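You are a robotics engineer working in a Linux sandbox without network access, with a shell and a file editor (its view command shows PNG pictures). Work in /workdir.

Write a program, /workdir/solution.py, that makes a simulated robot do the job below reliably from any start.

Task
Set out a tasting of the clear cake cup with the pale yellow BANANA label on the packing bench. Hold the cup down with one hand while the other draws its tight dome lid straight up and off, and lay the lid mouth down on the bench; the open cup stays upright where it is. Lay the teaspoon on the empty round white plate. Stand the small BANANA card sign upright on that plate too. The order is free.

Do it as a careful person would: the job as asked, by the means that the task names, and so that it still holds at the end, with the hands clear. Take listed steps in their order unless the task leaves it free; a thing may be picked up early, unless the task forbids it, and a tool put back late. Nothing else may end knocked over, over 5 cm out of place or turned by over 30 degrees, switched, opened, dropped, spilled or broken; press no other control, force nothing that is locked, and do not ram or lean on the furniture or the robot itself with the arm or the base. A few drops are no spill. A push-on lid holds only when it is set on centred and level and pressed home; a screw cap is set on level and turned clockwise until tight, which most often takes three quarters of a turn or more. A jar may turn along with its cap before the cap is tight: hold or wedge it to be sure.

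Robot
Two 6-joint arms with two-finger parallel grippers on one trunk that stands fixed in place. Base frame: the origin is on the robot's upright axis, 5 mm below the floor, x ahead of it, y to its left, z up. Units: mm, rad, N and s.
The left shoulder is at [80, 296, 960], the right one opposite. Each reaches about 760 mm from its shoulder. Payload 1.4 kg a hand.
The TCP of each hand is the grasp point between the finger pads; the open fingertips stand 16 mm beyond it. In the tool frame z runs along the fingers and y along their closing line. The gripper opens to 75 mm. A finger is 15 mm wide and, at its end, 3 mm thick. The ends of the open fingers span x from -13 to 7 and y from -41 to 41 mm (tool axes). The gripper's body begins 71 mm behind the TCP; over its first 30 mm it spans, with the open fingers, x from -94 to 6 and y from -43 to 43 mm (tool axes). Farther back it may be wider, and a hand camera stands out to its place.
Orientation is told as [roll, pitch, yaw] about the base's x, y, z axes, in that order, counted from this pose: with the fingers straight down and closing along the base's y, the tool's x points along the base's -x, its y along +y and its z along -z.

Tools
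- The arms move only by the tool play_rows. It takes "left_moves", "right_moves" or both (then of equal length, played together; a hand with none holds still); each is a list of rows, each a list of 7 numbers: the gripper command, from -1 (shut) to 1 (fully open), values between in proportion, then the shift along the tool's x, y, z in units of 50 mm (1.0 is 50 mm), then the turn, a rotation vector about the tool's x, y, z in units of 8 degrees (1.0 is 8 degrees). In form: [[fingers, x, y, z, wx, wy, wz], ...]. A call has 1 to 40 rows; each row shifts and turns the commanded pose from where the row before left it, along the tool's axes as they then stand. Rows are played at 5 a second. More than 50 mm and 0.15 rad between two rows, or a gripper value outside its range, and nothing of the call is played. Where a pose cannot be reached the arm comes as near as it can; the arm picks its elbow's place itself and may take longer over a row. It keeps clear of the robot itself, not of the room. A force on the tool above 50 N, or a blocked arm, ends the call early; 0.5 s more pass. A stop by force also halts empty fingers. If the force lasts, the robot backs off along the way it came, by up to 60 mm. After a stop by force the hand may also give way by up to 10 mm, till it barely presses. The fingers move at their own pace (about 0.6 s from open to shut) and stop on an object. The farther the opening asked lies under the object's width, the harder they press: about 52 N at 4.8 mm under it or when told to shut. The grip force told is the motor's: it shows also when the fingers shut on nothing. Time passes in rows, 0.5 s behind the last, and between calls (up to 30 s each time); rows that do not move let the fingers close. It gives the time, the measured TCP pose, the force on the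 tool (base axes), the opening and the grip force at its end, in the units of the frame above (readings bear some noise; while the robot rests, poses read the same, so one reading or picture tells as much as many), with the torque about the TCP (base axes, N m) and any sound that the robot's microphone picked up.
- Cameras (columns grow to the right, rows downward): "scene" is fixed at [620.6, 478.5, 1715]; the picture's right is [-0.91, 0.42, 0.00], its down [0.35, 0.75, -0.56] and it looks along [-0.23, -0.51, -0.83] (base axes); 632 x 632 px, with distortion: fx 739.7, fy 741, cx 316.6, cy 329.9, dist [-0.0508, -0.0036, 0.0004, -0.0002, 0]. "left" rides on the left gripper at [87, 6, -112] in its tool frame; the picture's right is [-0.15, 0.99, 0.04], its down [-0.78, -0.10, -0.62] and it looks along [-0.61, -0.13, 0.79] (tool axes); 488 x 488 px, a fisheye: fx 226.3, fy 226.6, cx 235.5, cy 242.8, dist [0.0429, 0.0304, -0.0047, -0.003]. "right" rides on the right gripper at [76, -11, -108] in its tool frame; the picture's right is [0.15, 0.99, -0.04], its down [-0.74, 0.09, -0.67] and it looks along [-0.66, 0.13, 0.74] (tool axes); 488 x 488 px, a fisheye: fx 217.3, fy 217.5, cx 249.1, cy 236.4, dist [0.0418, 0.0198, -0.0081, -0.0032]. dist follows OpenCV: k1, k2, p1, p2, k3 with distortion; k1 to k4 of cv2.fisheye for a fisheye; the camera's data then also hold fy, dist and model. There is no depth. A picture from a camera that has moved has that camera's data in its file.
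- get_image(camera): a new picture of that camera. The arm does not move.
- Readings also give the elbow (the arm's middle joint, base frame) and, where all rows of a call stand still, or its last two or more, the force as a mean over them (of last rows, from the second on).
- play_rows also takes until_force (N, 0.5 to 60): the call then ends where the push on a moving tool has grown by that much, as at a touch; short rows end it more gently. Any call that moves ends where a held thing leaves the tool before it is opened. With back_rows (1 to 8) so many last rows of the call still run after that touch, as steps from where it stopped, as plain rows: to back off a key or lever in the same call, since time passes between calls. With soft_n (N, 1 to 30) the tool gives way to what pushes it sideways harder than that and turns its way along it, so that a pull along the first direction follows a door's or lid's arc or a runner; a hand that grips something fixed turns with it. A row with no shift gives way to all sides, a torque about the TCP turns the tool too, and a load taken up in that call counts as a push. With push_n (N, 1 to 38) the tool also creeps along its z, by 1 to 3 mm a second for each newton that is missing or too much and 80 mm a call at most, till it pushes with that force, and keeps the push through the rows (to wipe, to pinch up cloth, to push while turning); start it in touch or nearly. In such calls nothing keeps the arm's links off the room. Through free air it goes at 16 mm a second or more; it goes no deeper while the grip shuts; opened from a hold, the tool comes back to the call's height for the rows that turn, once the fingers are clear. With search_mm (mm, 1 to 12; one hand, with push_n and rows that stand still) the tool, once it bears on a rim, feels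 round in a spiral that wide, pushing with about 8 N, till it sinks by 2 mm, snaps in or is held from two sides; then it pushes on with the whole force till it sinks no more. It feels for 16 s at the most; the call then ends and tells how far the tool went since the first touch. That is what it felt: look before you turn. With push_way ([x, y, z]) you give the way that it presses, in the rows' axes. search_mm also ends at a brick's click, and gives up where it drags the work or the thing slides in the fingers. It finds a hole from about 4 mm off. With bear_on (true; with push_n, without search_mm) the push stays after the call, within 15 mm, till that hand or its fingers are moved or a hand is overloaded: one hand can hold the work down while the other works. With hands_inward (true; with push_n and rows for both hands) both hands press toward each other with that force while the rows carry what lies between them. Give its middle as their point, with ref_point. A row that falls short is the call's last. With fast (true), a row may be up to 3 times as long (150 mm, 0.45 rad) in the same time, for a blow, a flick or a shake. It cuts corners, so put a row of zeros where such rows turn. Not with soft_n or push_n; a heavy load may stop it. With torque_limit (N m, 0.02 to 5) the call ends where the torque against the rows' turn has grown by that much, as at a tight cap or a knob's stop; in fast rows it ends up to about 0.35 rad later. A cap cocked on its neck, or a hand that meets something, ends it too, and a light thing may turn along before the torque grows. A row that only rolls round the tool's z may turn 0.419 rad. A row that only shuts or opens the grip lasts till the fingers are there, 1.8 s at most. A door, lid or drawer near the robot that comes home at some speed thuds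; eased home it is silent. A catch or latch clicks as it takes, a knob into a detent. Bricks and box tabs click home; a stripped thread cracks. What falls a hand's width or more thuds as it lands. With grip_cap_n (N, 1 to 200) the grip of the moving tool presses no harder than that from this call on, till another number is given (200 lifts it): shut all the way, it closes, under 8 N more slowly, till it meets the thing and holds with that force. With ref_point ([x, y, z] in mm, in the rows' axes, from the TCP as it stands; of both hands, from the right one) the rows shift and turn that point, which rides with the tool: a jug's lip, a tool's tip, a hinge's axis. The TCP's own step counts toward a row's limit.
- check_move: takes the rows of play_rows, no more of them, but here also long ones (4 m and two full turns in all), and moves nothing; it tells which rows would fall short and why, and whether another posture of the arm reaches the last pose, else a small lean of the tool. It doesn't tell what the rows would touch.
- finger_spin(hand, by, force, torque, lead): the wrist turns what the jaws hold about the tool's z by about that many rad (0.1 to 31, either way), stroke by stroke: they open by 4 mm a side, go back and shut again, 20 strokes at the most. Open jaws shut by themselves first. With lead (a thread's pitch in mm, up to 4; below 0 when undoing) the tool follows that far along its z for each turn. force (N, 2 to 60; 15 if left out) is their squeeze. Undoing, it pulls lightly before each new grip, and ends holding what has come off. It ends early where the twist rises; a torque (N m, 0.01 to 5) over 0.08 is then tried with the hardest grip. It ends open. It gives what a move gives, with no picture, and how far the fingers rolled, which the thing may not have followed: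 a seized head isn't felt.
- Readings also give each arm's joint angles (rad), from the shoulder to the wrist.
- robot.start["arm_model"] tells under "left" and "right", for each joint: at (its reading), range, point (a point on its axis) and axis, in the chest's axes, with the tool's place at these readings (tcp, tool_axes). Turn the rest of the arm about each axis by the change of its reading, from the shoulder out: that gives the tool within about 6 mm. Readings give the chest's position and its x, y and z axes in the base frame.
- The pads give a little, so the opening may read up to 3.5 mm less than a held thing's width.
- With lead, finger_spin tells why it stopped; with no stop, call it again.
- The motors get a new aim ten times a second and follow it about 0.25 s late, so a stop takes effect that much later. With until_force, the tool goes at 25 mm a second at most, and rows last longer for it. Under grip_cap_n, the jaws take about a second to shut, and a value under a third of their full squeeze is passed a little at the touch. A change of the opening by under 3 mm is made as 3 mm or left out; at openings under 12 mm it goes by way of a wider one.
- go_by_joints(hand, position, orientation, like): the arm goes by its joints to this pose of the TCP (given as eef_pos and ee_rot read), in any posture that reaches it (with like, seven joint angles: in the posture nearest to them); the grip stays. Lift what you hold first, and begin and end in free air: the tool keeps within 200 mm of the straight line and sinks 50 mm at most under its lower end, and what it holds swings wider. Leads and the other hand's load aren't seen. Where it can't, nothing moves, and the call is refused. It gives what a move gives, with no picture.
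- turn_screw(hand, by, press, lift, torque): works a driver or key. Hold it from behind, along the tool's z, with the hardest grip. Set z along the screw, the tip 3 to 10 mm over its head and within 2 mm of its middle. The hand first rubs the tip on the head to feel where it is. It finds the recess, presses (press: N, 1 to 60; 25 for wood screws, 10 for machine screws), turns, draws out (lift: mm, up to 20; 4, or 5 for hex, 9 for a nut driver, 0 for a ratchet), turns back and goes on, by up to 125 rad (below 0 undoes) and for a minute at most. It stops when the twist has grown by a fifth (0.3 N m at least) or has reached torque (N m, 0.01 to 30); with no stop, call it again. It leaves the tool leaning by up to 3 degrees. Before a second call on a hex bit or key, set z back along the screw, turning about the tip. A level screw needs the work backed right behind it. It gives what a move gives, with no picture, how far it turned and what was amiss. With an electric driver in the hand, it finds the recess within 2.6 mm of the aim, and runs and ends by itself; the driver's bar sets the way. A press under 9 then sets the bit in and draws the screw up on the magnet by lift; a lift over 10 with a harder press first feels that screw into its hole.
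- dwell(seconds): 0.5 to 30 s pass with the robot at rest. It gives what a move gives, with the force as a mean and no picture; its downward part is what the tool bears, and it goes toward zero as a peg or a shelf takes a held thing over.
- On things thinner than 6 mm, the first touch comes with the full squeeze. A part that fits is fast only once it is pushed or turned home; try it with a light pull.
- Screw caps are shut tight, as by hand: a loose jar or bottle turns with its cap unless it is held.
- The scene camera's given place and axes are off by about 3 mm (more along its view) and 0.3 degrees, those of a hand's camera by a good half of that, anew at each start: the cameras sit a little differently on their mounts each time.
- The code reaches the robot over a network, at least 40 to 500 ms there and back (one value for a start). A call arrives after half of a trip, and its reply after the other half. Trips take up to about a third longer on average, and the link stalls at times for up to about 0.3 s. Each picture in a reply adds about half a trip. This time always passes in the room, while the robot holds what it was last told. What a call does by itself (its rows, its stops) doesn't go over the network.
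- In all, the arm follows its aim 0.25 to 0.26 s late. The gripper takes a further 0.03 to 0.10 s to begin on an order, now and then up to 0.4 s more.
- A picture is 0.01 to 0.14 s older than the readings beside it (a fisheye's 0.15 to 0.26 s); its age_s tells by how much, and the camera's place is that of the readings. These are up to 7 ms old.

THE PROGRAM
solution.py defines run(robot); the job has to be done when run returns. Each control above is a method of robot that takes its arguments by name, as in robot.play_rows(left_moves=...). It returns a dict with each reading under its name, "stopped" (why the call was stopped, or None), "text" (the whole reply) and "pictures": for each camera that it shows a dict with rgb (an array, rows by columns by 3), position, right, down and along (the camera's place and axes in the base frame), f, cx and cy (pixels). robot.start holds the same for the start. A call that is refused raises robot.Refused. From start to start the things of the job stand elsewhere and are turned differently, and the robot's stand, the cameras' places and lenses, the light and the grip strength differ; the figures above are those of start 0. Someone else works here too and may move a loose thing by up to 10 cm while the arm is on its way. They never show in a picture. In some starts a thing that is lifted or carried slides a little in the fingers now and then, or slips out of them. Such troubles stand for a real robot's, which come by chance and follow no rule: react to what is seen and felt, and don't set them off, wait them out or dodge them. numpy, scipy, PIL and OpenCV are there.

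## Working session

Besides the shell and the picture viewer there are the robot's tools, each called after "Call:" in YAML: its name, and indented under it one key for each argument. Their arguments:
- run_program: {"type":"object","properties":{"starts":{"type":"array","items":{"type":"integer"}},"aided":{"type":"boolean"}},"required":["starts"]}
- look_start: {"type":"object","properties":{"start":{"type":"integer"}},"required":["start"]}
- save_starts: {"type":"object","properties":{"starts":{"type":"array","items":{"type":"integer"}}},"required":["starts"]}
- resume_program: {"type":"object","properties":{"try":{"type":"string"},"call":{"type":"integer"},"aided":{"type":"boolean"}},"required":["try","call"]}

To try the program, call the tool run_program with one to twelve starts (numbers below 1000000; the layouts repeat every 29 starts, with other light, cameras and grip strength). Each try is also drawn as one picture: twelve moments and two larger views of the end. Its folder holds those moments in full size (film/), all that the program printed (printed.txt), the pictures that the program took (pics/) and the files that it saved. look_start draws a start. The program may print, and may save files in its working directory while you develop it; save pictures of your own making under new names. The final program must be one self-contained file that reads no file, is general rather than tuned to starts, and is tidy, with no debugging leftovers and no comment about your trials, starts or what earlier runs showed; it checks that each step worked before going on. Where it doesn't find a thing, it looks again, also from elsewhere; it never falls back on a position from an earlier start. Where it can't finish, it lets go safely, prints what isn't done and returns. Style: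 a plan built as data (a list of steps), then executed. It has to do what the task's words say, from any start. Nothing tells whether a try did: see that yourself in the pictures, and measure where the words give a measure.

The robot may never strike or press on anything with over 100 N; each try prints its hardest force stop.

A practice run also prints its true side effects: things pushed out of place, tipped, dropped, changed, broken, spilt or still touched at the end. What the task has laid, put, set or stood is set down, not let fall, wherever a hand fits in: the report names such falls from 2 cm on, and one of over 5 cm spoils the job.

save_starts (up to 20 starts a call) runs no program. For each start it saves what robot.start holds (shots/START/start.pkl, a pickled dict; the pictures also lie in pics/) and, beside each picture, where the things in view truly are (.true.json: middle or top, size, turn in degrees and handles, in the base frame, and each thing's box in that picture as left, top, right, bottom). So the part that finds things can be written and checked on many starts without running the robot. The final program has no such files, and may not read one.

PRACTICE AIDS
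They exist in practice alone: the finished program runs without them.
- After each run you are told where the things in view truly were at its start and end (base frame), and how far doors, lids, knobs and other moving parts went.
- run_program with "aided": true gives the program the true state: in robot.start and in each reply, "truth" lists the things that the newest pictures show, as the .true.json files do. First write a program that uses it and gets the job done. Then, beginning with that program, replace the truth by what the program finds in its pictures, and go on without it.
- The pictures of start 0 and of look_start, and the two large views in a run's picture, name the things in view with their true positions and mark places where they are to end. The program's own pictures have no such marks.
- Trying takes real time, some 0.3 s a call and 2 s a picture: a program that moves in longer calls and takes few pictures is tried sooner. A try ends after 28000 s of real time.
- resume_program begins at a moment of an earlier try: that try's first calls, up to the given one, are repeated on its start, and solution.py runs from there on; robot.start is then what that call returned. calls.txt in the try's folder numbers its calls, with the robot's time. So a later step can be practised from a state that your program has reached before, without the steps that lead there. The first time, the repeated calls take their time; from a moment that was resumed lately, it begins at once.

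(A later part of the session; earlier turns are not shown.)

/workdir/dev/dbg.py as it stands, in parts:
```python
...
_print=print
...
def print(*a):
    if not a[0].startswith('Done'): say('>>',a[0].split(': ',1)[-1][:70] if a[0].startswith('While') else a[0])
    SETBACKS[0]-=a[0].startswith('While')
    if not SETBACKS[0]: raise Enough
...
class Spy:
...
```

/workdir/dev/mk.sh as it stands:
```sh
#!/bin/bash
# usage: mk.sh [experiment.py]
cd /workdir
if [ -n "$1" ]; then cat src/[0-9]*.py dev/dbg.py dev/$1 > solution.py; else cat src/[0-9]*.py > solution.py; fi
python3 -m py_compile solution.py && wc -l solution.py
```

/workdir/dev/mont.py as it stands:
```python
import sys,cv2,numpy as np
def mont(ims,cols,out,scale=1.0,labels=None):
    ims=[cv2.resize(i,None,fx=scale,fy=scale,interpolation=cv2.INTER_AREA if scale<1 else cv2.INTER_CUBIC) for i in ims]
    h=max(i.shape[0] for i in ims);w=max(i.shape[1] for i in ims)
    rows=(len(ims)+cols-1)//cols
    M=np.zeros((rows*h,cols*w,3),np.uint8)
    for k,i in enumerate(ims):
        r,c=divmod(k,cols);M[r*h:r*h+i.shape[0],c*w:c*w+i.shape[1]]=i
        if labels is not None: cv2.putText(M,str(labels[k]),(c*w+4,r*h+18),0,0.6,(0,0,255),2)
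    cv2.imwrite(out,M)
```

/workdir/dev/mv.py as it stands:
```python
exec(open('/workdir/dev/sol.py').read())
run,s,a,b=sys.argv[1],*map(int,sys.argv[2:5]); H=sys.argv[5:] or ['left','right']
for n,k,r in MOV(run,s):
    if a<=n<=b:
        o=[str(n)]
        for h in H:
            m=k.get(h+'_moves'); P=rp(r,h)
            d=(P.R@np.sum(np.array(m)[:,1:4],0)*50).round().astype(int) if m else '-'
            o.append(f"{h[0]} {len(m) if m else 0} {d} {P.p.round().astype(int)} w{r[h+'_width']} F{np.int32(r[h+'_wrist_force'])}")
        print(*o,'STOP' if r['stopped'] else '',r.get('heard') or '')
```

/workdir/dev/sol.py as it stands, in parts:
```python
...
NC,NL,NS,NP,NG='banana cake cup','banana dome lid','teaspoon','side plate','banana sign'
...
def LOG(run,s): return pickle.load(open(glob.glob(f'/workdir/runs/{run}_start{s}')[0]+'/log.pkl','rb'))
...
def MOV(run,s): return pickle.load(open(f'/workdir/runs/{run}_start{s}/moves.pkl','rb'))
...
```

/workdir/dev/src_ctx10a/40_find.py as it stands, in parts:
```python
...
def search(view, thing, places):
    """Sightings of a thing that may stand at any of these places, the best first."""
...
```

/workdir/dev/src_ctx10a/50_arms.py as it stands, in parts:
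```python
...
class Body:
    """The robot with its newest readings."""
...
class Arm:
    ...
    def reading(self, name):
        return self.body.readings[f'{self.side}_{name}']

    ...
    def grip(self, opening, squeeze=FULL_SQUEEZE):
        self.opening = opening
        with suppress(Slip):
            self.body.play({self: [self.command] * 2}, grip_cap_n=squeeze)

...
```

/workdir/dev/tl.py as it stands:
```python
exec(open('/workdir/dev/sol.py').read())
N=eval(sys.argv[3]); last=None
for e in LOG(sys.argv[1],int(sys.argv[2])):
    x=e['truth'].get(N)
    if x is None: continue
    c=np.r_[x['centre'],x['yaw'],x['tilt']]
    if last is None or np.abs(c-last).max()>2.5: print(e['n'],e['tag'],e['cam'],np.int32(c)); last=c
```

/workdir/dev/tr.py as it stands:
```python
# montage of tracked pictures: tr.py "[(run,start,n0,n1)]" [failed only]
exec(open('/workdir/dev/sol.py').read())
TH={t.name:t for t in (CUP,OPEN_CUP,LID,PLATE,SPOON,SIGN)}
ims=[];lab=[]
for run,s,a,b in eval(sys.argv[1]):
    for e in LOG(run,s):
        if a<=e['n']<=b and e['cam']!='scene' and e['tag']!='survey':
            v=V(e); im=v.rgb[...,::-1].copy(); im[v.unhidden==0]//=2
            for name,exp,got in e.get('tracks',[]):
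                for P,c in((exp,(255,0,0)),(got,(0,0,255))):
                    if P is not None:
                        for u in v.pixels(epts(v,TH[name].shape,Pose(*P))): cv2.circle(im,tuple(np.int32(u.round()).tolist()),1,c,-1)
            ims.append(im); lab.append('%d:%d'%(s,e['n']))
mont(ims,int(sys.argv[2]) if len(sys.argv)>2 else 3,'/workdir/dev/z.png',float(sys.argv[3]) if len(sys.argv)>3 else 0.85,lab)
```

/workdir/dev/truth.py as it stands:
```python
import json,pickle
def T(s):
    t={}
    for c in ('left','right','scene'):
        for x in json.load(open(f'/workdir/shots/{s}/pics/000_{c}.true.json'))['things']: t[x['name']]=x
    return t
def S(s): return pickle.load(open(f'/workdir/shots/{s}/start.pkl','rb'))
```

```bash
cd /workdir && cat src/80_lid* src/85_open*; cat dev/dbg.py
```

```text
# ---------------------------------------------------------------- planning how to open the cup

# The cup and its lid are wider than the hands open. Both have ten flats, one of them under the label. One hand pinches
# the lid at the edge of its crown while the other holds the cup's wall. A cup that is just beyond the right arm, or
# turned the wrong way, first gets a nudge. The nudge, the hold and the pinch are poses in the cup's axes.
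Opening = namedtuple('Opening', 'cost nudge holder hold puller pinch')
CORNERS = np.arange(18, 360, 36)
CROWN_HEIGHT, CROWN_WIDTH = 91.5, 54.5
CORNER_WIDTH = 64.0  # fingers that close farther than this slide off the cup's wall
SHOVE = 25  # how far the holding hand pushes the cup as the lid lets go


def crown_grip(way, down):
    return upright((0, 0, 0), way) @ Pose((7, 0, CROWN_HEIGHT), pointing(0, down)) @ Pose((-5, 0, -16))


LAYING = crown_grip(0, 31)


def way_of(pose):
    return unit(pose.R[..., 2] * (1, 1, 0))


def backed(pose, back, up=0.0):
    return pose.shifted(UP * up - way_of(pose) * back)


def hand_costs(bench, costs, poses):
    """Adds the cost of crowding to those of the poses that can be reached."""
    reached = np.isfinite(costs)
    costs[reached] += 0.5 * bench.crowding(poses[reached].place(hand_points(FULL_OPENING)), [CUP, OPEN_CUP, LID])
    return costs


def pinch_costs(bench, arm, poses):
    return hand_costs(bench, strain(arm, backed(poses, -3, 10)), poses)


def hold_costs(bench, arm, poses):
    spare = slack(arm.side, poses)
    return hand_costs(bench, np.where(spare > -4, 4 * np.maximum(7 - spare, 0), np.inf), poses)


def corner_holds(body, bench, cups):
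    """The left hand grips the wall across a corner."""
    off, down, lean = combinations((-5, 0, 5), (42, 46, 52), (-7, 0, 7))
    axes, low = turn('x', lean) @ pointing(0, down, 180), np.array([0, 5, 10])
    holds = upright((0, 0, 0), CORNERS[:, None] + off) @ Pose((-29, 0, 42), axes) @ Pose((-3, 0, -16))
    pinches = crown_grip(CORNERS[:, None] + 108, 19 - low)
    holding = hold_costs(bench, body.left, cups @ holds) + np.abs(lean) + 2 * np.abs(off) + np.abs(down - 46) / 2
    pinching = pinch_costs(bench, body.right, cups @ pinches) + low / 2
    return body.left, holds, holding, body.right, pinches, pinching


def fingertip_holds(body, bench, cups):
    """The stretched right arm's shut fingertips bear on a flat: a weaker hold, but one that reaches farther."""
    down = np.array([4, 9])
    holds = upright((0, 0, 0), CORNERS[:, None] + 90) @ Pose((-48, 0, 45), pointing(0, down, -90)) @ Pose((3, 0, -16))
    pinches = crown_grip(CORNERS[:, None], 20)
    wrist_yaw = joints_for('right', cups @ holds)[..., 4]
    holding = hold_costs(bench, body.right, cups @ holds) + 45 + down + np.abs(wrist_yaw - 7) / 2
    return body.right, holds, holding, body.left, pinches, pinch_costs(bench, body.left, cups @ pinches)


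def plan_opening(body, bench, place):
    """The easiest way to open the cup, if it stands at this place, that keeps it near where it first stood."""
    cup, noted = Pose(place, bench.poses[CUP].R), bench.poses[CUP]
    home = (bench.cup_home or noted).shifted(place - noted.p)
    x, y, turns = combinations(np.arange(-32, 17, 8), np.arange(-32, 33, 8), np.arange(-18, 19, 3))
    cups, slide = upright(place + vector(x, y, 0), cup.yaw + turns), np.hypot(x, y)

    def straying(places):
        return np.maximum(norm(places - home.p) - 25, 0) ** 2 / 5

    nudging = 14 * (slide + np.abs(turns) > 0) + slide / 2 + np.abs(turns) / 4
    nudging += straying(cups.p) + np.maximum(np.abs(wrap(cups.yaw - home.yaw)) - 15, 0) ** 2 / 2
    options = []
    for scheme in (corner_holds, fingertip_holds):
        holder, holds, holding, puller, pinches, pinching = scheme(body, bench, cups[:, None, None])
        holding += straying(cups.p[:, None, None] + SHOVE * way_of(cups[:, None, None] @ holds))
        costs = holding.min(2) + pinching.min(2) + nudging[:, None]
        k, corner = np.unravel_index(np.argmin(costs), costs.shape)
        hold, pinch = holds[corner, np.argmin(holding[k, corner])], pinches[corner, np.argmin(pinching[k, corner])]
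        options.append(Opening(costs[k, corner], cup.inverse() @ cups[k], holder, hold, puller, pinch))
    plan = min(options, key=lambda option: option.cost)
    if np.isinf(plan.cost):
        raise Setback('the two hands cannot both reach the cup')
    return plan


def spot_for_lid(bench, arm, near):
    """The lid's pose on a bare place, turned the way that the hand should come."""
    places, costs = bare_places(bench, LID, LID_RADIUS)
    ways = azimuth(places - SHOULDER[arm.side])[:, None] + np.arange(-45, 46, 15)
    spots = upright(places[:, None] - UP * LID_MOUTH, ways)
    costs = (costs + norm(places - near) / 6)[:, None] + awkwardness(bench, arm, spots @ LAYING, FULL_OPENING, [LID])
    if not np.isfinite(costs).any():
        raise Setback('there is no bare place for the lid within reach')
    return spots[np.unravel_index(np.argmin(costs), costs.shape)]


# ---------------------------------------------------------------- opening the cup

def approach(bench, arm, thing, grasp):
    """Brings the hand to where a grasp on the cup, or on a lid lying on it, begins. Returns the pose as seen."""
    station, pose = backed(grasp, 45, 35), bench.poses[CUP if thing is CUP else OPEN_CUP]
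    arm.travel(pose @ station, bench.low_road)
    return close_in(arm, thing, pose, [station])


def holds_lid(arm):
    return arm.width > CROWN_WIDTH - 2.5


def pinch_crown(bench, arm, thing, pinch):
    """The fingers start low on the dome and ride up to the crown's edge. Returns the pose as this hand sees it."""
    arm.opening = FULL_OPENING
    pose = approach(bench, arm, thing, pinch)
    for depth in (5, 7.5, 3.5):
        pose = close_in(arm, thing, pose, [backed(pinch, 5, 9)])
        arm.reach(pose @ pinch.raised(-depth), within=1.2, nudges=5)
        arm.grip(CROWN_WIDTH - 5, 3)
        with suppress(Slip):
            arm.budge(-8 * UP)
        arm.grip(CROWN_WIDTH - 8)
        if holds_lid(arm):
            return pose
        arm.grip(FULL_OPENING)
    raise Setback('the fingers find no hold on the lid')


def leave_lid(arm):
    arm.load = NO_LOAD
    arm.grip(FULL_OPENING)
    arm.follow([arm.command.raised(30), backed(arm.command, 40, 75)], 10)


def easiest_pinch(bench, arm, poses):
    """A grip on the crown that suits the arm with the lid at all of these poses."""
    corner, down = combinations(CORNERS, (20, 27, 34))
    pinches = crown_grip(corner, down)
    costs = sum(pinch_costs(bench, arm, pose @ pinches) for pose in poses) + down
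    if np.isinf(costs.min()):
        raise Setback('the lid is out of reach')
    return pinches[np.argmin(costs)]


def nudge_cup(bench, arm, nudge):
    """Slides and turns the shut cup by its lid."""
    cup = bench.poses[CUP]
    pinch = easiest_pinch(bench, arm, [cup, cup @ nudge])
    seen = pinch_crown(bench, arm, CUP, pinch)
    arm.ease_off()
    start = arm.pose.shifted(((seen @ pinch).p - arm.pose.p) * (1, 1, 0))
    pivot, bench.poses[CUP] = Pose(seen.p, cup.R), cup @ nudge
    arm.reach(pivot @ nudge @ pivot.inverse() @ start, within=2.5, pace=4, nudges=4)
    leave_lid(arm)


class Tug:
    """The two hands at work on the cup: they `pull` it and its lid apart, and `lean` on each other for friction (N)."""

    def __init__(self, body, holder, puller):
        self.body, self.holder, self.puller = body, holder, puller
        self.at_rest = {arm: arm.command for arm in body.arms}
        self.gripping = holder.opening > 0
        along = way_of(puller.pose)
        self.upward = UP - 0.2 * self.gripping * along
        self.across = unit(np.cross(along, np.cross(way_of(holder.pose), along)))
        self.lever = holder.pose.place((0, 0, 16)) - puller.pose.place((5, 0, 10))
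        self.highest = puller.pose.p[2] + 28
        self.lean, self.pull, self.slips = 3, 0, 0

    @property
    def popped(self):
        return 'pop' in self.body.sounds

    @property
    def hopeless(self):
        return not holds_lid(self.puller) or self.pull > 26 or self.slips > 13 or self.puller.pose.p[2] > self.highest

    @property
    def slippage(self):
        return self.puller.pose.p[2] - self.holder.pose.p[2] - self.holder.width

    def exert(self, rows):
        """Both hands shift toward the holding one, lest it spring far at the pop. Tells whether they had room."""
        holder, puller = self.holder, self.puller
        drawing = self.pull * self.upward - self.lean * self.across
        holding = 0.55 * self.pull * UP - 2 * self.across - drawing
        aims = {puller: straining(puller.side, self.at_rest[puller], drawing, np.cross(self.lever, drawing)),
                holder: straining(holder.side, self.at_rest[holder], holding)}
        give = 1.5 * (3 - self.lean) * self.gripping * self.across
        with suppress(Slip):
            return self.body.sweep({arm: aim.shifted(give) for arm, aim in aims.items()}, rows)
        return True

    def clasp(self):
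        if self.gripping:
            self.holder.grip(CORNER_WIDTH, self.lean + 2)
            self.holder.opening = max(self.holder.width - 3.5, CORNER_WIDTH)

    def lean_harder(self, by):
        self.lean = min(self.lean + by, 12 if self.gripping else 24)

    def pull_apart(self):
        """Pulls ever harder till the lid pops, and leans harder whenever the hold on the cup slips."""
        self.exert(6)
        self.clasp()
        while not self.popped and not self.hopeless:
            before = self.slippage
            if not self.exert(2):
                self.lean_harder(-0.5)
                self.pull += 0.25
            elif self.slippage < before + 1.5 or self.pull < 2:
                self.lean_harder(min(self.slips / 4, 1) if self.gripping else 0.5)
                self.pull += 0.5
            elif not self.popped:
                self.lean_harder(1.5)
                self.slips += 1
                self.clasp()

    def part(self):
        """Lifts the lid if it is off, and takes the holding hand away."""
        holder, puller = self.holder, self.puller
        aims = {puller: self.at_rest[puller].raised(70 * self.popped), holder: backed(self.at_rest[holder], 10)}
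        with suppress(Slip):
            self.body.sweep(aims, 12)
        holder.grip(FULL_OPENING * self.gripping)
        holder.follow([backed(holder.command, 35, 15), backed(holder.command, 70, 70)], 12)


def draw_lid(body, bench, plan):
    holder, puller = plan.holder, plan.puller
    holder.opening = FULL_OPENING if holder is body.left else 0
    cup = approach(bench, holder, CUP, plan.hold)
    pinch_crown(bench, puller, CUP, plan.pinch)
    cup = close_in(holder, CUP, cup, [backed(plan.hold, 45, 35), backed(plan.hold, 20, 2)], within=1.5)
    holder.reach(cup @ plan.hold, within=1.2, nudges=4)
    puller.carry(LID, plan.pinch)
    tug = Tug(body, holder, puller)
    with suppress(Setback):
        tug.pull_apart()
    with suppress(Setback):
        tug.part()
    if not tug.popped:
        puller.load = NO_LOAD
        raise Setback('the lid did not come off')
    bench.lid_is_off, bench.poses[OPEN_CUP] = True, bench.poses.pop(CUP)
    holder.travel(PARKED[holder.side], bench.high_road)


def lay_lid(bench, arm, spot):
    """The lid's far edge lands first; under a light grip it then swings level."""
    if not holds_lid(arm):
        arm.load = NO_LOAD
        raise Slip('the lid has slipped out of the fingers')
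    final = spot @ LAYING
    arm.travel(final.raised(45), bench.low_road, pace=15)
    arm.reach(final.raised(35), within=4, nudges=3)
    arm.touch_down(final)
    arm.grip(CROWN_WIDTH - 8, 6)
    arm.budge(-6 * UP)
    arm.budge(14 * UP)
    bench.poses[LID] = spot
    leave_lid(arm)


def open_cup(body, bench):
    """The right arm's reach is tight, so the plan goes by where its own camera sees the cup."""
    plan = plan_opening(body, bench, bench.poses[CUP].p)
    seen = approach(bench, body.right, CUP, plan.pinch if plan.puller is body.right else plan.hold)
    plan, bench.cup_home = plan_opening(body, bench, seen.p), bench.cup_home or bench.poses[CUP]
    if max(plan.nudge.gap(Pose())) > 1:
        body.right.travel(PARKED['right'], bench.low_road)
        nudge_cup(bench, body.left, plan.nudge)
    spot = spot_for_lid(bench, plan.puller, seen.p)
    draw_lid(body, bench, plan)
    lay_lid(bench, plan.puller, spot)


def move_lid(body, bench):
    """Takes a lid that has fallen back onto the cup to the bench."""
    arm, lid = body.left, bench.poses[OPEN_CUP]
    spot, pinch = spot_for_lid(bench, arm, lid.p), easiest_pinch(bench, arm, [lid])
    pinch_crown(bench, arm, LID, pinch)
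    arm.carry(LID, pinch)
    arm.budge(55 * UP)
    lay_lid(bench, arm, spot)


# ---- DEV ONLY
import pickle, time
np.set_printoptions(precision=1, suppress=True, linewidth=200)
NC,NL,NS,NP,NG='banana cake cup','banana dome lid','teaspoon','side plate','banana sign'
NAME={CUP:NC,OPEN_CUP:NC,LID:NL,SPOON:NS,PLATE:NP,SIGN:NG}
_print=print
def say(*a):
    with open('dbg.txt','a') as f: _print(*a,file=f)
SETBACKS=[6]
class Enough(BaseException): pass
def print(*a):
    if not a[0].startswith('Done'): say('>>',a[0].split(': ',1)[-1][:70] if a[0].startswith('While') else a[0])
    SETBACKS[0]-=a[0].startswith('While')
    if not SETBACKS[0]: raise Enough
SPY=[]
class Spy:
    def __init__(s, robot):
        s.r=robot; s.start=robot.start; s.Refused=robot.Refused; s.log=[]; s.truth={}; s.tag=''; s.n=0; s.moves=[]; s.th=NS
        s.take(robot.start); SPY.append(s)
    def take(s,d):
        if 'left_eef_pos' in d: s.last={k:v for k,v in d.items() if k not in('pictures','arm_model')}
        for t in d.get('truth',[]): s.truth[t['name']]=t
        return d
    def play_rows(s,**k):
        s.n+=1; d=s.take(s.r.play_rows(**k)); s.moves.append((s.n,k,s.last))
        if (d['stopped'] or d.get('heard')) and d.get('heard')!='pop': say('   !',s.n,str(d['stopped'])[15:62],d.get('heard'))
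        return d
    def get_image(s,camera):
        s.n+=1; d=s.take(s.r.get_image(camera=camera)); s.log.append(dict(tag=s.tag,n=s.n,cam=camera,pic=d['pictures'][camera],read=s.last,truth=dict(s.truth))); return d
    def pose(s,n):
        x=s.truth[n]; return upright(np.r_[x['centre'][:2],x['foot_top_z'][0]+(.5 if n==NC else -57 if n==NL else 0)],x['yaw']-(90 if n in(NC,NL) else 0))
    def tell(s,*names):
        return ' | '.join(f"{n.split()[-1]} {np.int32(s.truth[n]['centre'])} y{s.truth[n]['yaw']:.0f} t{s.truth[n]['tilt']}" for n in names if n in s.truth)
    def save(s): pickle.dump(s.log,open('log.pkl','wb')); pickle.dump(s.moves,open('moves.pkl','wb'))
def hook(name,before=None,after=None,tag=True):
    f=globals()[name]
    def g(*a,**k):
        if tag: SPY[0].tag=name
        if before: before(*a,**k)
        r=f(*a,**k)
        if after: after(r,*a,**k)
        return r
    globals()[name]=g
def _surveyed(r,body,bench,*a,**k):
    s=SPY[0]; o=[]
    for th,p in bench.poses.items():
        t=s.pose(NAME[th]) if NAME[th] in s.truth else Pose()
        o.append('%s %d,%d'%(th.name.split()[-1][-5:],*(p.p-t.p)[:2].round())+(' z%d'%(p.p-t.p)[2] if th is PLATE else '' if th in(OPEN_CUP,LID) else ' y%d'%wrap(p.yaw-t.yaw)))
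    s.log[-1]['bench']={th.name:(p.p,p.R) for th,p in bench.poses.items()}
    say('survey',s.n,'; '.join(o))
def _dn(p): return -np.degrees(np.arcsin(p.R[2,2]))
hook('survey',after=_surveyed)
hook('track',after=lambda r,view,thing,pose,*a,**k:SPY[0].log[-1].setdefault('tracks',[]).append((thing.name,(pose.p,pose.R),None if r is None else (r.p,r.R))),tag=False)
hook('take',before=lambda bench,th,plan:setattr(SPY[0],'th',NAME[th]) or say('take',SPY[0].n,th.name,plan.arm.side,'cost %.0f dn %.0f'%(plan.cost,_dn(plan.grasp)),'spot',plan.spot.p.round(),plan.spot.yaw.round()))
hook('set_down',before=lambda bench,th,plan:say('  w',plan.arm.width))
def _rel(arm,*a):
    if SPY[0].truth and SPY[0].tag=='set_down': arm.view(); say('  release',SPY[0].n,arm.width,SPY[0].tell(SPY[0].th))
hook('release',before=_rel,tag=False)
def _open(body,bench,plan):
    SPY[0].c0=SPY[0].pose(NC) if SPY[0].truth else None
    say('open',SPY[0].n,plan.holder.side,'cost %.0f s%.0f t%.0f hold %.0f/%.0f pinch dn %.0f'%(plan.cost,norm(plan.nudge.p),plan.nudge.yaw,azimuth(way_of(bench.poses[CUP]@plan.hold)),_dn(plan.hold),_dn(plan.pinch)),SPY[0].tell(NC))
hook('draw_lid',before=_open)
hook('open_cup'); hook('move_lid'); hook('approach')
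hook('nudge_cup',before=lambda *a:say('nudge',SPY[0].n,SPY[0].tell(NC)),after=lambda r,b,arm,n:SPY[0].truth and arm.view())
hook('lay_lid',before=lambda bench,arm,spot:say('  lay',SPY[0].n,spot.p.round(),spot.yaw.round(),arm.width))
_part=Tug.part
def _pt(t):
    say('   end','%.1f'%t.lean,'%.1f/%d'%(t.pull,t.slips),']',t.holder.width,t.puller.width,t.body.sounds,SPY[0].n); _part(t)
    if SPY[0].truth: t.holder.view(); say('  after',SPY[0].tell(NC))
Tug.part=_pt
hook('sightings',after=lambda r,views,bench,th:lead(r)[1]<SURE+.1 and say('    ',th.name,round(lead(r)[1],2)),tag=False)
_run=run
def run(robot):
    spy=Spy(robot)
    try: _run(spy); say('END',spy.tell(NC,NL,NS,NG,NP))
    except Enough: say('ENOUGH')
    finally: spy.save()
```

View /workdir/runs/058_start200/film.png

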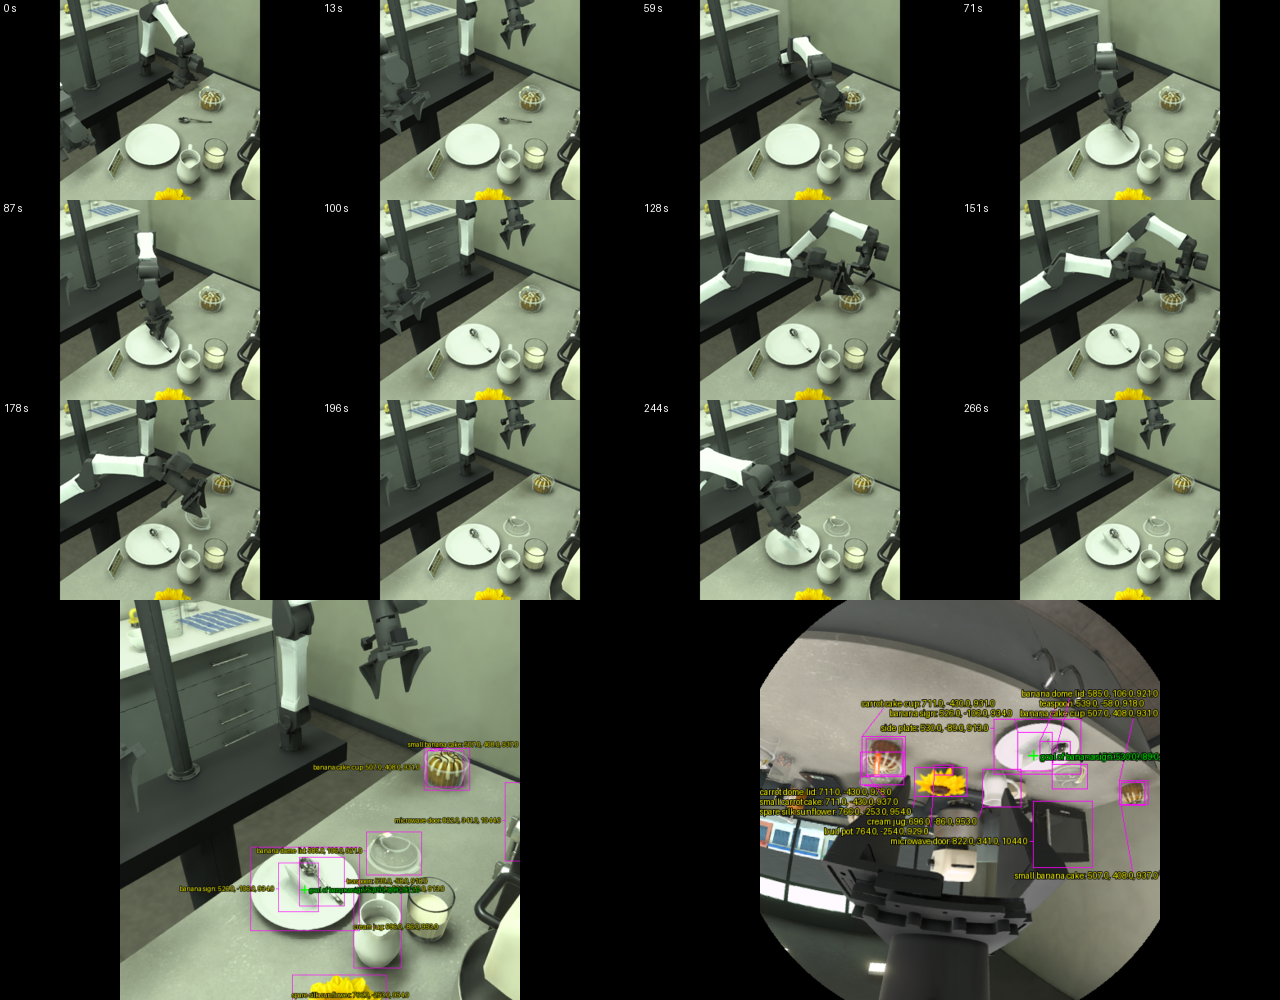

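```bash
cd /workdir && bash dev/mk.sh none.py; cat dev/r.py; cat dev/p3.py dev/v3.py
```

```text
1688 solution.py
import sys,glob,re
run=sys.argv[1] if len(sys.argv)>1 else sorted(glob.glob('/workdir/runs/*'))[-1].split('/')[-1][:3]
for d in sorted(glob.glob(f'/workdir/runs/{run}_*')):
    s=int(d.split('start')[-1]); o=[]; c0=None
    for l in open(d+'/dbg.txt'):
        l=l.rstrip(); m=re.search(r'cup \[ *(\d+) +(\d+) +\d+\] y(\S+) t(\d+)',l)
        if m:
            c=[int(x) for x in m.groups()]; c0=c0 or c; cup='(%d,%d)'%(c[0]-c0[0],c[1]-c0[1])+(' t%d'%c[3] if c[3]>3 else '')
        else: cup=''
        w=l.split()
        if l.startswith('survey'):
            for p in l.split(' ',2)[-1].split('; '):
                n=[int(x) for x in re.findall(r'-?\d+',p)]
                if len(n)>1 and (max(map(abs,n[:2]))>18 or (len(n)>2 and abs(n[2])>8)): o.append('S%s{%s}'%(w[1],p))
        elif l.startswith('take'): o.append('T%s %s %s c%s d%s'%(w[1],w[2][-5:],w[3][0],w[5],w[7]))
        elif l.startswith('  release'): o.append('rel w%s %s'%(w[2],w[-1]))
        elif l.startswith('open'): o.append('O%s %s c%s %s %s %s'%(w[1],w[2][0],w[4],w[5],w[6],cup))
        elif l.startswith('   end'): o.append('L%s P%s w%s'%(w[1],w[2],l.split(']')[-1]))
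        elif l.startswith('   slip'): o.append('slip')
        elif l.startswith('   cramped'): o.append('cr')
        elif l.startswith('  after'): o.append(cup)
        elif l.startswith('>>'): o.append(l[:60])
        elif l.startswith('   !'): o.append('!'+w[1]+' '+w[-1])
        elif l.startswith('     '): o.append('?%s%s'%(w[-2][-5:],w[-1])) if float(w[-1])<0.3 else 0
        elif l.startswith('END'): o.append('END '+cup+' '+','.join(re.findall(r' t(\d+)',l)))
        elif l.startswith('ENOUGH'): o.append(l)
    print('%d[%d]:'%(s,s%29),'; '.join(o))

def run(robot):
    spy=Spy(robot); body=Body(spy)
    for c in('scene','left','right'): body.view(c)
    say(spy.tell(NL,NC)); spy.save()
exec(open('/workdir/dev/sol.py').read())
d=sorted(glob.glob('/workdir/runs/*'))[-1]; L=pickle.load(open(d+'/log.pkl','rb')); print(open(d+'/dbg.txt').read()[-1500:])
mont([crop(V(e),tpose(e['truth'],NC).p+100*UP,200,488) if e['cam']=='scene' else e['pic']['rgb'][...,::-1].copy() for e in L[:6]],3,'/workdir/dev/z.png')
```

Call:
run_program:
  starts: [200,208,209]
  aided: true

```text
start 200: the program ran to its end; ended at 274 s after 167 calls; force stops 0; side effects: cup banana tipped; cake banana tipped; cup banana was pushed out of place; cup banana was moved or tipped; picture: runs/059_start200/film.png
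truly, at the start (base frame, mm): banana cake cup middle [541.0, 259.0, 931.0], turned -74.0 degrees; teaspoon middle [560.0, 127.0, 910.0], turned -140.0 degrees; side plate middle [530.0, -89.0, 913.0], turned -169.0 degrees; banana sign middle [508.0, -244.0, 927.0], turned 120.0 degrees; small banana cake middle [541.0, 259.0, 937.0], turned -46.0 degrees; banana dome lid middle [541.0, 259.0, 978.0], turned -74.0 degrees; left bench cupboard door middle [428.0, 202.0, 513.0], turned to 0.0 degrees (shut 0.0, open 108.0); right bench cupboard door middle [452.0, -364.0, 513.0], turned to 0.0 degrees (shut 0.0, open 108.0); carrot cake cup middle [711.0, -430.0, 931.0], turned -82.0 degrees; small carrot cake middle [711.0, -430.0, 937.0], turned -155.0 degrees; carrot dome lid middle [711.0, -430.0, 978.0], turned -82.0 degrees
truly, at the end (base frame, mm): banana cake cup middle [514.0, 324.0, 950.0], turned 9.0 degrees; teaspoon middle [539.0, -59.0, 918.0], turned 168.0 degrees; side plate middle [531.0, -89.0, 913.0], turned -170.0 degrees; banana sign middle [524.0, -108.0, 934.0], turned 176.0 degrees; small banana cake middle [518.0, 308.0, 947.0], turned 25.0 degrees; banana dome lid middle [573.0, 116.0, 921.0], turned -92.0 degrees; carrot dome lid middle [711.0, -430.0, 978.0], turned -82.0 degrees; small carrot cake middle [711.0, -430.0, 937.0], turned -155.0 degrees; carrot cake cup middle [711.0, -430.0, 931.0], turned -82.0 degrees; spare silk sunflower middle [766.0, -253.0, 954.0], turned 92.0 degrees; cream jug middle [696.0, -86.0, 953.0], turned 127.0 degrees; bud pot middle [764.0, -254.0, 929.0], turned 92.0 degrees; microwave door middle [822.0, 341.0, 1044.0], turned to 0.0 degrees (shut 0.0, open 100.0)
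truly, parts that move: left bench cupboard door turns from 0 (shut) to 108 (open) degrees: 0 at the start, 0 to 0 on the way, 0 at the end; right bench cupboard door turns from 0 (shut) to 108 (open) degrees: 0 at the start, 0 to 0 on the way, 0 at the end; microwave power dial turns from 0 (shut) to 180 (open) degrees: 180 at the start, 180 to 180 on the way, 180 at the end; microwave timer dial turns from 0 (shut) to 300 (open) degrees: 0 at the start, 0 to 0 on the way, 0 at the end; microwave door turns from 0 (shut) to 100 (open) degrees: 0 at the start, 0 to 0 on the way, 0 at the end

start 208: the program ran to its end; ended at 321 s after 215 calls; force stops 0; side effects: none; picture: runs/059_start208/film.png
truly, at the start (base frame, mm): banana cake cup middle [563.0, 204.0, 929.0], turned -98.0 degrees; teaspoon middle [539.0, 33.0, 908.0], turned -4.0 degrees; side plate middle [484.0, -140.0, 911.0], turned 91.0 degrees; banana sign middle [544.0, -360.0, 926.0], turned -40.0 degrees; small banana cake middle [563.0, 204.0, 935.0], turned -70.0 degrees; banana dome lid middle [563.0, 204.0, 976.0], turned -98.0 degrees; cream jug middle [687.0, -193.0, 951.0], turned 134.0 degrees; right bench cupboard door middle [415.0, -450.0, 511.0], turned to 0.0 degrees (shut 0.0, open 108.0); bud pot middle [732.0, -357.0, 927.0], turned 89.0 degrees; spare silk sunflower middle [735.0, -357.0, 952.0], turned 89.0 degrees; left bench cupboard door middle [423.0, 117.0, 511.0], turned to 0.0 degrees (shut 0.0, open 108.0); carrot cake cup middle [688.0, -532.0, 929.0], turned -41.0 degrees; small carrot cake middle [688.0, -532.0, 935.0], turned -114.0 degrees
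truly, at the end (base frame, mm): banana cake cup middle [580.0, 193.0, 929.0], turned -105.0 degrees; teaspoon middle [480.0, -108.0, 916.0], turned 6.0 degrees; side plate middle [487.0, -142.0, 911.0], turned 93.0 degrees; banana sign middle [495.0, -159.0, 932.0], turned 7.0 degrees; small banana cake middle [580.0, 193.0, 935.0], turned -77.0 degrees; spare silk sunflower middle [735.0, -357.0, 952.0], turned 89.0 degrees; cream jug middle [687.0, -193.0, 951.0], turned 134.0 degrees; carrot dome lid middle [688.0, -532.0, 976.0], turned -41.0 degrees; bud pot middle [732.0, -357.0, 927.0], turned 89.0 degrees; small carrot cake middle [688.0, -532.0, 935.0], turned -114.0 degrees; carrot cake cup middle [688.0, -532.0, 929.0], turned -41.0 degrees; banana dome lid middle [642.0, 42.0, 919.0], turned 12.0 degrees
truly, parts that move: right bench cupboard door turns from 0 (shut) to 108 (open) degrees: 0 at the start, 0 to 0 on the way, 0 at the end; left bench cupboard door turns from 0 (shut) to 108 (open) degrees: 0 at the start, 0 to 0 on the way, 0 at the end; microwave door turns from 0 (shut) to 100 (open) degrees: 0 at the start, 0 to 0 on the way, 0 at the end; microwave power dial turns from 0 (shut) to 180 (open) degrees: 180 at the start, 180 to 180 on the way, 180 at the end; microwave timer dial turns from 0 (shut) to 300 (open) degrees: 0 at the start, 0 to 0 on the way, 0 at the end; microwave turntable turns from 0 (shut) to 90 (open) degrees: 0 at the start, 0 to 0 on the way, 0 at the end; stand mixer beater turns from 0 (shut) to 180 (open) degrees: 0 at the start, 0 to 0 on the way, 0 at the end

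start 209: the program ran to its end; ended at 296 s after 205 calls; force stops 0; side effects: none; picture: runs/059_start209/film.png
truly, at the start (base frame, mm): banana cake cup middle [592.0, 240.0, 934.0], turned -69.0 degrees; teaspoon middle [525.0, 67.0, 913.0], turned -30.0 degrees; side plate middle [549.0, -160.0, 916.0], turned 89.0 degrees; banana sign middle [641.0, -328.0, 931.0], turned 128.0 degrees; small banana cake middle [592.0, 240.0, 940.0], turned -41.0 degrees; banana dome lid middle [592.0, 240.0, 981.0], turned -69.0 degrees; cream jug middle [747.0, -124.0, 956.0], turned 164.0 degrees; right bench cupboard door middle [529.0, -414.0, 516.0], turned to 0.0 degrees (shut 0.0, open 108.0); carrot cake cup middle [785.0, -490.0, 934.0], turned -132.0 degrees; small carrot cake middle [785.0, -490.0, 940.0], turned 155.0 degrees; bud pot middle [831.0, -279.0, 932.0], turned 97.0 degrees; spare silk sunflower middle [834.0, -278.0, 957.0], turned 97.0 degrees; left bench cupboard door middle [461.0, 148.0, 516.0], turned to 0.0 degrees (shut 0.0, open 108.0); carrot dome lid middle [785.0, -490.0, 981.0], turned -132.0 degrees
truly, at the end (base frame, mm): banana cake cup middle [596.0, 235.0, 934.0], turned -73.0 degrees; teaspoon middle [546.0, -125.0, 922.0], turned -10.0 degrees; side plate middle [549.0, -160.0, 916.0], turned 89.0 degrees; banana sign middle [535.0, -174.0, 937.0], turned 168.0 degrees; small banana cake middle [596.0, 234.0, 940.0], turned -46.0 degrees; banana dome lid middle [691.0, 386.0, 925.0], turned -64.0 degrees
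truly, parts that move: right bench cupboard door turns from 0 (shut) to 108 (open) degrees: 0 at the start, 0 to 0 on the way, 0 at the end; left bench cupboard door turns from 0 (shut) to 108 (open) degrees: 0 at the start, 0 to 0 on the way, 0 at the end; microwave power dial turns from 0 (shut) to 180 (open) degrees: 180 at the start, 180 to 180 on the way, 180 at the end; microwave timer dial turns from 0 (shut) to 300 (open) degrees: 0 at the start, 0 to 0 on the way, 0 at the end; microwave door turns from 0 (shut) to 100 (open) degrees: 0 at the start, 0 to 0 on the way, 0 at the end; microwave turntable turns from 0 (shut) to 90 (open) degrees: 0 at the start, 0 to 0 on the way, 0 at the end
```

```bash
cd /workdir && for s in 200 208 209; do echo == $s; grep -v "^survey\|^take\|^  w\|release" runs/059_start$s/dbg.txt; done
```

```text
== 200
open 60 left cost 6 s0 t0 hold -71/46 pinch dn 9 cup [541 259 931] y-74 t0
   end 3.0 2.5/0 ] 72.9 54.5 pop 91
  after cup [514 324 950] y9 t89
  lay 96 [578. 114. 842.] 9.0 54.5
     open cup 0.09
     open cup 0.17
END cup [514 324 950] y9 t89 | lid [573 116 921] y-92 t0 | teaspoon [539 -59 918] y168 t13 | sign [ 524 -108  934] y176 t0 | plate [531 -89 913] y-170 t0
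== 208
open 65 left cost 16 s0 t0 hold -65/46 pinch dn 14 cup [563 204 929] y-98 t0
   ! 111 2 (left hand): the held thing left the tool; th None
   end 10.5 10.0/2 ] 62.9 44.8 pop 124
   ! 125 1 (right hand): the held thing left the tool; t None
  after cup [581 194 929] y-105 t0
  lay 129 [596.  42. 838.] 3.0 46.1
>> the lid has slipped out of the fingers.
     lid 0
  lay 154 [650.  42. 838.] 6.0 54.2
END cup [580 193 929] y-105 t0 | lid [642  42 919] y12 t0 | teaspoon [ 480 -108  916] y6 t18 | sign [ 495 -159  932] y7 t0 | plate [ 487 -142  911] y93 t0
== 209
     sign 0.35
>> the banana cake cup is not where it was.
>> the banana cake cup is not where it was.
open 93 right cost 50 s0 t-0 hold 56/4 pinch dn 20 cup [592 240 934] y-69 t0
   end 9.5 6.5/0 ] 0.0 54.3 pop 136
  after cup [596 235 934] y-73 t0
  lay 141 [686. 384. 842.] -22.0 54.3
END cup [596 235 934] y-73 t0 | lid [691 386 925] y-64 t0 | teaspoon [ 546 -125  922] y-10 t18 | sign [ 535 -174  937] y168 t0 | plate [ 549 -160  916] y89 t0
```

```bash
cd /workdir && python3 dev/mv.py 059 200 76 96; python3 dev/tl.py 059 200 NC; python3 dev/tr.py "[('059',200,60,96)]" 4 0.8; python3 - <<'EOF'
exec(open('/workdir/dev/sol.py').read())
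print(LOG('059',200)[0]['truth'][NC])
EOF
grep -h "   end" runs/05[1237]_*/dbg.txt | awk '{print $2,$3,$5,$6,$7}' | tr '\n' ';'
```

```text
77 l 5 [ 13 -27 -32] [532 326 962] w74.6 F[-3 -1  0] r 0 - [ 540  253 1007] w54.5 F[3 4 2]  
79 l 3 [  6 -20  -4] [538 309 950] w74.6 F[4 5 1] r 0 - [ 541  252 1007] w54.5 F[3 4 2]  
80 l 1 [ 0 -2  6] [537 307 953] w74.6 F[8 5 0] r 0 - [ 541  252 1007] w54.5 F[2 4 2]  
81 l 1 [ 0 -1  4] [537 306 954] w74.6 F[ 4  2 -1] r 0 - [ 541  252 1007] w54.5 F[3 4 3]  
82 l 1 [0 0 2] [537 306 956] w74.6 F[ 9  4 -1] r 0 - [ 541  252 1007] w54.5 F[3 4 2]  
83 l 1 [0 0 1] [538 306 956] w74.6 F[ 0  1 -2] r 0 - [ 541  252 1007] w54.5 F[3 6 1]  
84 l 6 [ 1 -3  1] [537 305 956] w74.6 F[ 1  2 -1] r 6 [-19  21   3] [ 538  255 1007] w54.5 F[ 1 -2  1]  
85 l 2 [0 0 0] [537 305 956] w72.9 F[-1  2  1] r 0 - [ 538  256 1008] w54.5 F[1 0 1]  
86 l 2 [0 0 0] [537 305 956] w72.9 F[0 1 0] r 2 [0 0 0] [ 538  256 1008] w54.5 F[ 1 -1  1]  
87 l 2 [ 0  0 -1] [537 305 956] w72.9 F[-2  1  0] r 2 [0 1 7] [ 538  255 1008] w54.5 F[ 1 -1  0]  
88 l 2 [ 0  0 -1] [537 305 956] w72.9 F[0 2 0] r 2 [0 1 7] [ 538  256 1008] w54.5 F[-2 -7 -1]  
89 l 2 [ 0  0 -1] [537 305 956] w72.9 F[0 1 0] r 2 [0 1 7] [ 538  256 1008] w54.5 F[ 0 -2  0]  
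90 l 2 [ 0  0 -1] [537 306 956] w72.9 F[3 5 0] r 2 [0 1 7] [ 538  256 1009] w54.5 F[4 1 0]  
91 l 2 [ 0  0 -1] [537 306 956] w72.9 F[4 4 1] r 2 [0 1 7] [ 538  256 1011] w54.5 F[ 0 -5 -2]  pop
92 l 12 [-4 10  5] [535 311 957] w72.9 F[1 0 0] r 12 [ 13 -30  33] [ 533  245 1054] w54.5 F[-4 -5 -1]  
93 l 2 [0 0 0] [535 311 957] w72.9 F[ 0 -1 -1] r 0 - [ 532  245 1055] w54.5 F[0 0 0]  
94 l 9 [-28  63  71] [ 512  375 1030] w74.9 F[6 4 0] r 0 - [ 532  245 1054] w54.5 F[-1 -2  0]  
96 l 19 [-129   94   16] [ 380  330 1130] w74.9 F[ 0  0 -1] r 0 - [ 532  245 1055] w54.5 F[-1  0  0]  
5 survey scene [541 259 931 -74   0]
76 approach left [547 260 931 -75   0]
95 approach left [514 324 950   9  89]
{'name': 'banana cake cup', 'centre': [541.0, 259.0, 931.0], 'size': [101.0, 96.0, 56.0], 'yaw': -74.0, 'tilt': 0, 'foot_top_z': [903.0, 959.0]}
3.0 6.5 [-14 22 37];16.5 13.5 [-34 -65 18];3.0 4.5 [-6 9 11];14.0 11.0 [-26 -67 21];5.499999999999999 8.5 [-24 47 66];3.0 8.5 [-14 17 52];16.0 7.0 [-21 14 8];14.833333333333332 10.5 [-124 68 111];10.666666666666664 12.5 [-67 47 84];10.166666666666666 7.5 [-19 34 36];11.25 10.0 [-26 28 44];12 10.0 [-79 75 61];12 10.0 [-94 93 90];3.0 8.5 [-14 18 49];3.0 10.5 [-12 22 72];8.0 9.5 [-30 52 57];3.0 5.5 [-11 17 16];10.0 7.0 [-18 -58 13];10.5 10.5 [-67 44 85];9.5 7.5 [-20 32 37];3.0 11.0/0 69.4 54.3 pop;3.0 2.5/0 73.1 54.6 pop;3.0 9.0/0 73.5 54.1 pop;3.0 7.0/0 69.7 54.5 pop;10.5 7.5/0 0.0 54.2 pop;4.8 4.0/1 63.6 54.0 pop;3.0 5.5/0 68.3 54.5 pop;3.0 5.5/0 63.5 54.2 pop;9.5 6.5/0 0.0 53.9 pop;3.0 6.5/0 68.0 54.3 pop;10.0 7.0/0 0.0 54.2 pop;3.0 4.5/0 68.0 54.3 pop;3.0 4.0/0 73.9 55.4 pop;9.5 6.5/0 0.0 54.5 pop;6.8 7.5/1 62.7 54.1 pop;3.0 5.0/0 69.6 54.2 pop;3.0 6.0/0 73.3 54.5 pop;16.0 13.0/0 0.0 54.8 pop;3.0 6.5/0 73.6 54.2 pop;
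```

View /workdir/dev/z.png

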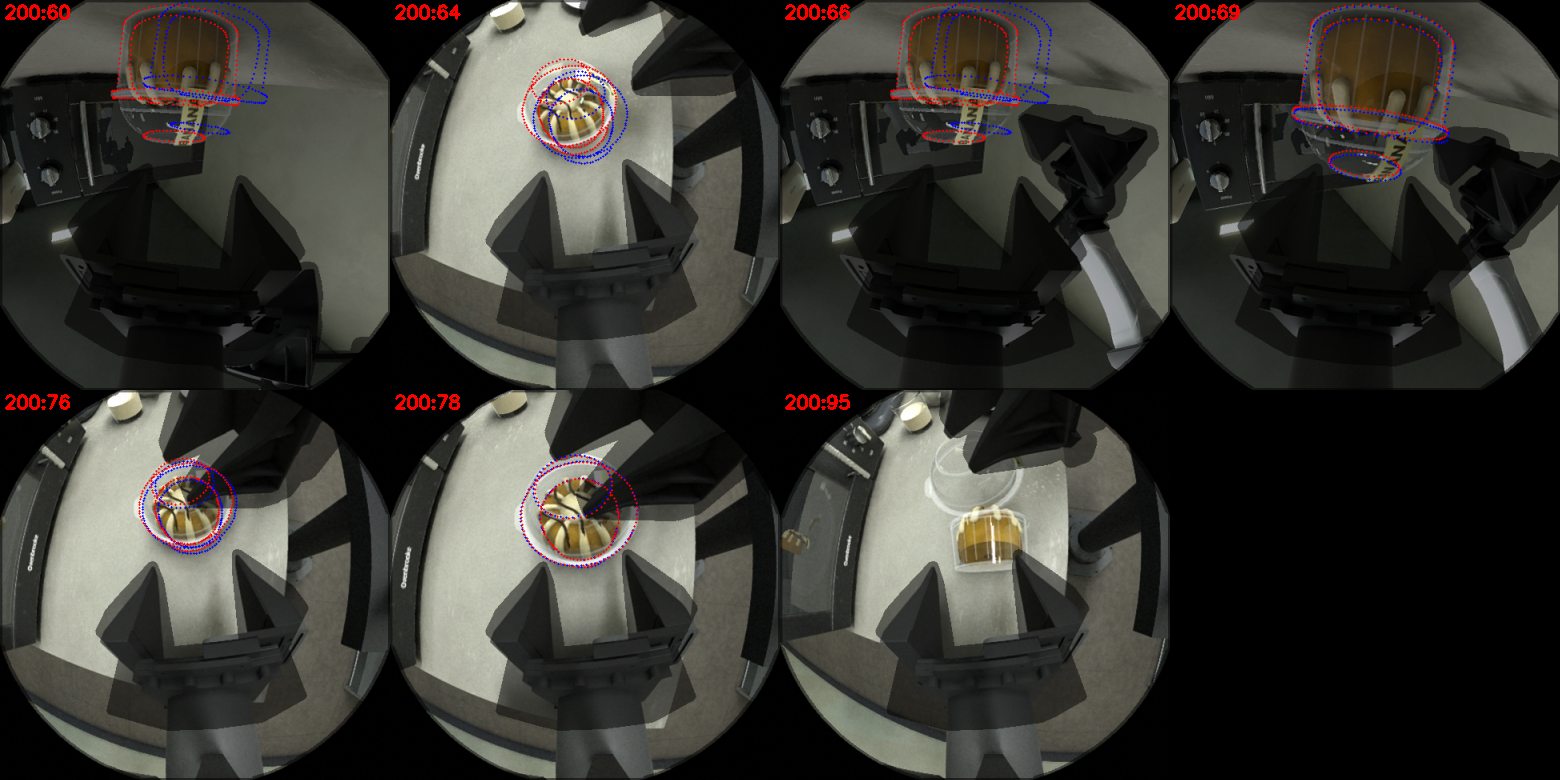

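```bash
cd /workdir && cat > dev/q7.py <<'EOF'
exec(open('/workdir/dev/sol.py').read())
import re,os
J=[(m[1],int(m[2])) for d in sorted(glob.glob('/workdir/runs/0[45]*_start*')) if os.path.exists(d+'/moves.pkl') for m in [re.search(r'(\d+)_start(\d+)$',d)] if m]
for run,s in J:
    M=MOV(run,s); last=None
    for i,(n,k,r) in enumerate(M):
        if 'left_moves' in k:
            c=(k['left_moves'][-1][0]+1)*37.5
            if last is not None and c>74.9 and last<74 and M[i-1][2]['left_width']>71 and i>5:
                print(run,s,n,'cmd %.1f'%last,[M[j][2]['left_width'] for j in range(i-1,min(i+2,len(M)))],[M[j][2]['left_grip_force'] for j in range(i-1,min(i+2,len(M)))])
            last=c
EOF
python3 dev/q7.py
cat > dev/p4.py <<'EOF'

def run(robot):
    spy=Spy(robot); body=Body(spy); a=body.left
    for o,c in [(75,200),(75,200),(75,200),(74.9,200),(75,200),(75,1),(0,1),(75,1),(75,200)]:
        a.grip(o,c); _print(o,c,a.width,a.reading('grip_force'))
EOF
bash dev/mk.sh p4.py
```

```text
045 100 129 cmd 64.0 [73.5, 75.0, 75.0] [4.5, 0.1, 0.1]
051 122 131 cmd 70.1 [72.9, 75.1, 75.1] [3.1, 0.0, 0.1]
052 121 113 cmd 70.2 [73.7, 74.9, 74.9] [5.0, 0.0, 0.0]
052 124 113 cmd 70.2 [73.7, 75.0, 75.0] [7.0, 0.1, 0.0]
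053 127 107 cmd 70.0 [73.1, 74.9, 74.9] [3.4, 0.0, 0.0]
053 128 139 cmd 70.3 [73.0, 75.0, 75.0] [3.9, 0.0, 0.1]
057 139 96 cmd 70.4 [73.9, 74.9, 74.9] [6.8, 0.1, 0.2]
057 145 102 cmd 69.8 [72.6, 74.9, 74.9] [2.5, 0.1, 0.1]
057 155 105 cmd 70.1 [73.6, 75.1, 75.1] [4.5, 0.0, 0.0]
059 200 93 cmd 69.4 [72.9, 72.9, 74.9] [6.5, 6.5, 0.2]
1692 solution.py
```

Call:
resume_program:
  try: "059_start200"
  call: 92

```text
start 200: the program ran to its end; ended at 168 s after 9 calls; force stops 0; side effects: cup banana is still touched; cup banana/cap is still touched; picture: runs/060_start200/film.png
truly, at the start (base frame, mm): banana cake cup middle [541.0, 259.0, 931.0], turned -74.0 degrees; teaspoon middle [560.0, 127.0, 910.0], turned -140.0 degrees; side plate middle [530.0, -89.0, 913.0], turned -169.0 degrees; banana sign middle [508.0, -244.0, 927.0], turned 120.0 degrees; small banana cake middle [541.0, 259.0, 937.0], turned -46.0 degrees; banana dome lid middle [541.0, 259.0, 978.0], turned -74.0 degrees; left bench cupboard door middle [428.0, 202.0, 513.0], turned to 0.0 degrees (shut 0.0, open 108.0); right bench cupboard door middle [452.0, -364.0, 513.0], turned to 0.0 degrees (shut 0.0, open 108.0); carrot cake cup middle [711.0, -430.0, 931.0], turned -82.0 degrees; small carrot cake middle [711.0, -430.0, 937.0], turned -155.0 degrees; carrot dome lid middle [711.0, -430.0, 978.0], turned -82.0 degrees
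truly, at the end (base frame, mm): banana cake cup middle [546.0, 260.0, 931.0], turned -75.0 degrees; teaspoon middle [539.0, -59.0, 918.0], turned 168.0 degrees; side plate middle [531.0, -89.0, 913.0], turned -170.0 degrees; banana sign middle [508.0, -244.0, 927.0], turned 120.0 degrees; banana dome lid middle [536.0, 253.0, 1024.0], turned -74.0 degrees; small banana cake middle [546.0, 260.0, 937.0], turned -47.0 degrees; microwave door middle [822.0, 341.0, 1044.0], turned to 0.0 degrees (shut 0.0, open 100.0); microwave power dial middle [804.0, 110.0, 1097.0], turned to 180.0 degrees (shut 0.0, open 180.0); microwave timer dial middle [804.0, 110.0, 1000.0], turned to 0.0 degrees (shut 0.0, open 300.0); glass of glaze middle [734.0, 1.0, 945.0], turned 107.0 degrees; cream jug middle [696.0, -86.0, 953.0], turned 127.0 degrees
truly, parts that move: left bench cupboard door turns from 0 (shut) to 108 (open) degrees: 0 at the start, 0 to 0 on the way, 0 at the end; right bench cupboard door turns from 0 (shut) to 108 (open) degrees: 0 at the start, 0 to 0 on the way, 0 at the end; microwave power dial turns from 0 (shut) to 180 (open) degrees: 180 at the start, 180 to 180 on the way, 180 at the end; microwave timer dial turns from 0 (shut) to 300 (open) degrees: 0 at the start, 0 to 0 on the way, 0 at the end; microwave door turns from 0 (shut) to 100 (open) degrees: 0 at the start, 0 to 0 on the way, 0 at the end
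75 200 72.9 6.7
75 200 72.9 6.6
75 200 72.9 7.4
74.9 200 72.9 6.8
75 200 72.9 6.4
75 1 72.9 7.1
0 1 73.3 4.8
75 1 74.9 0.1
75 200 74.9 0.0
```

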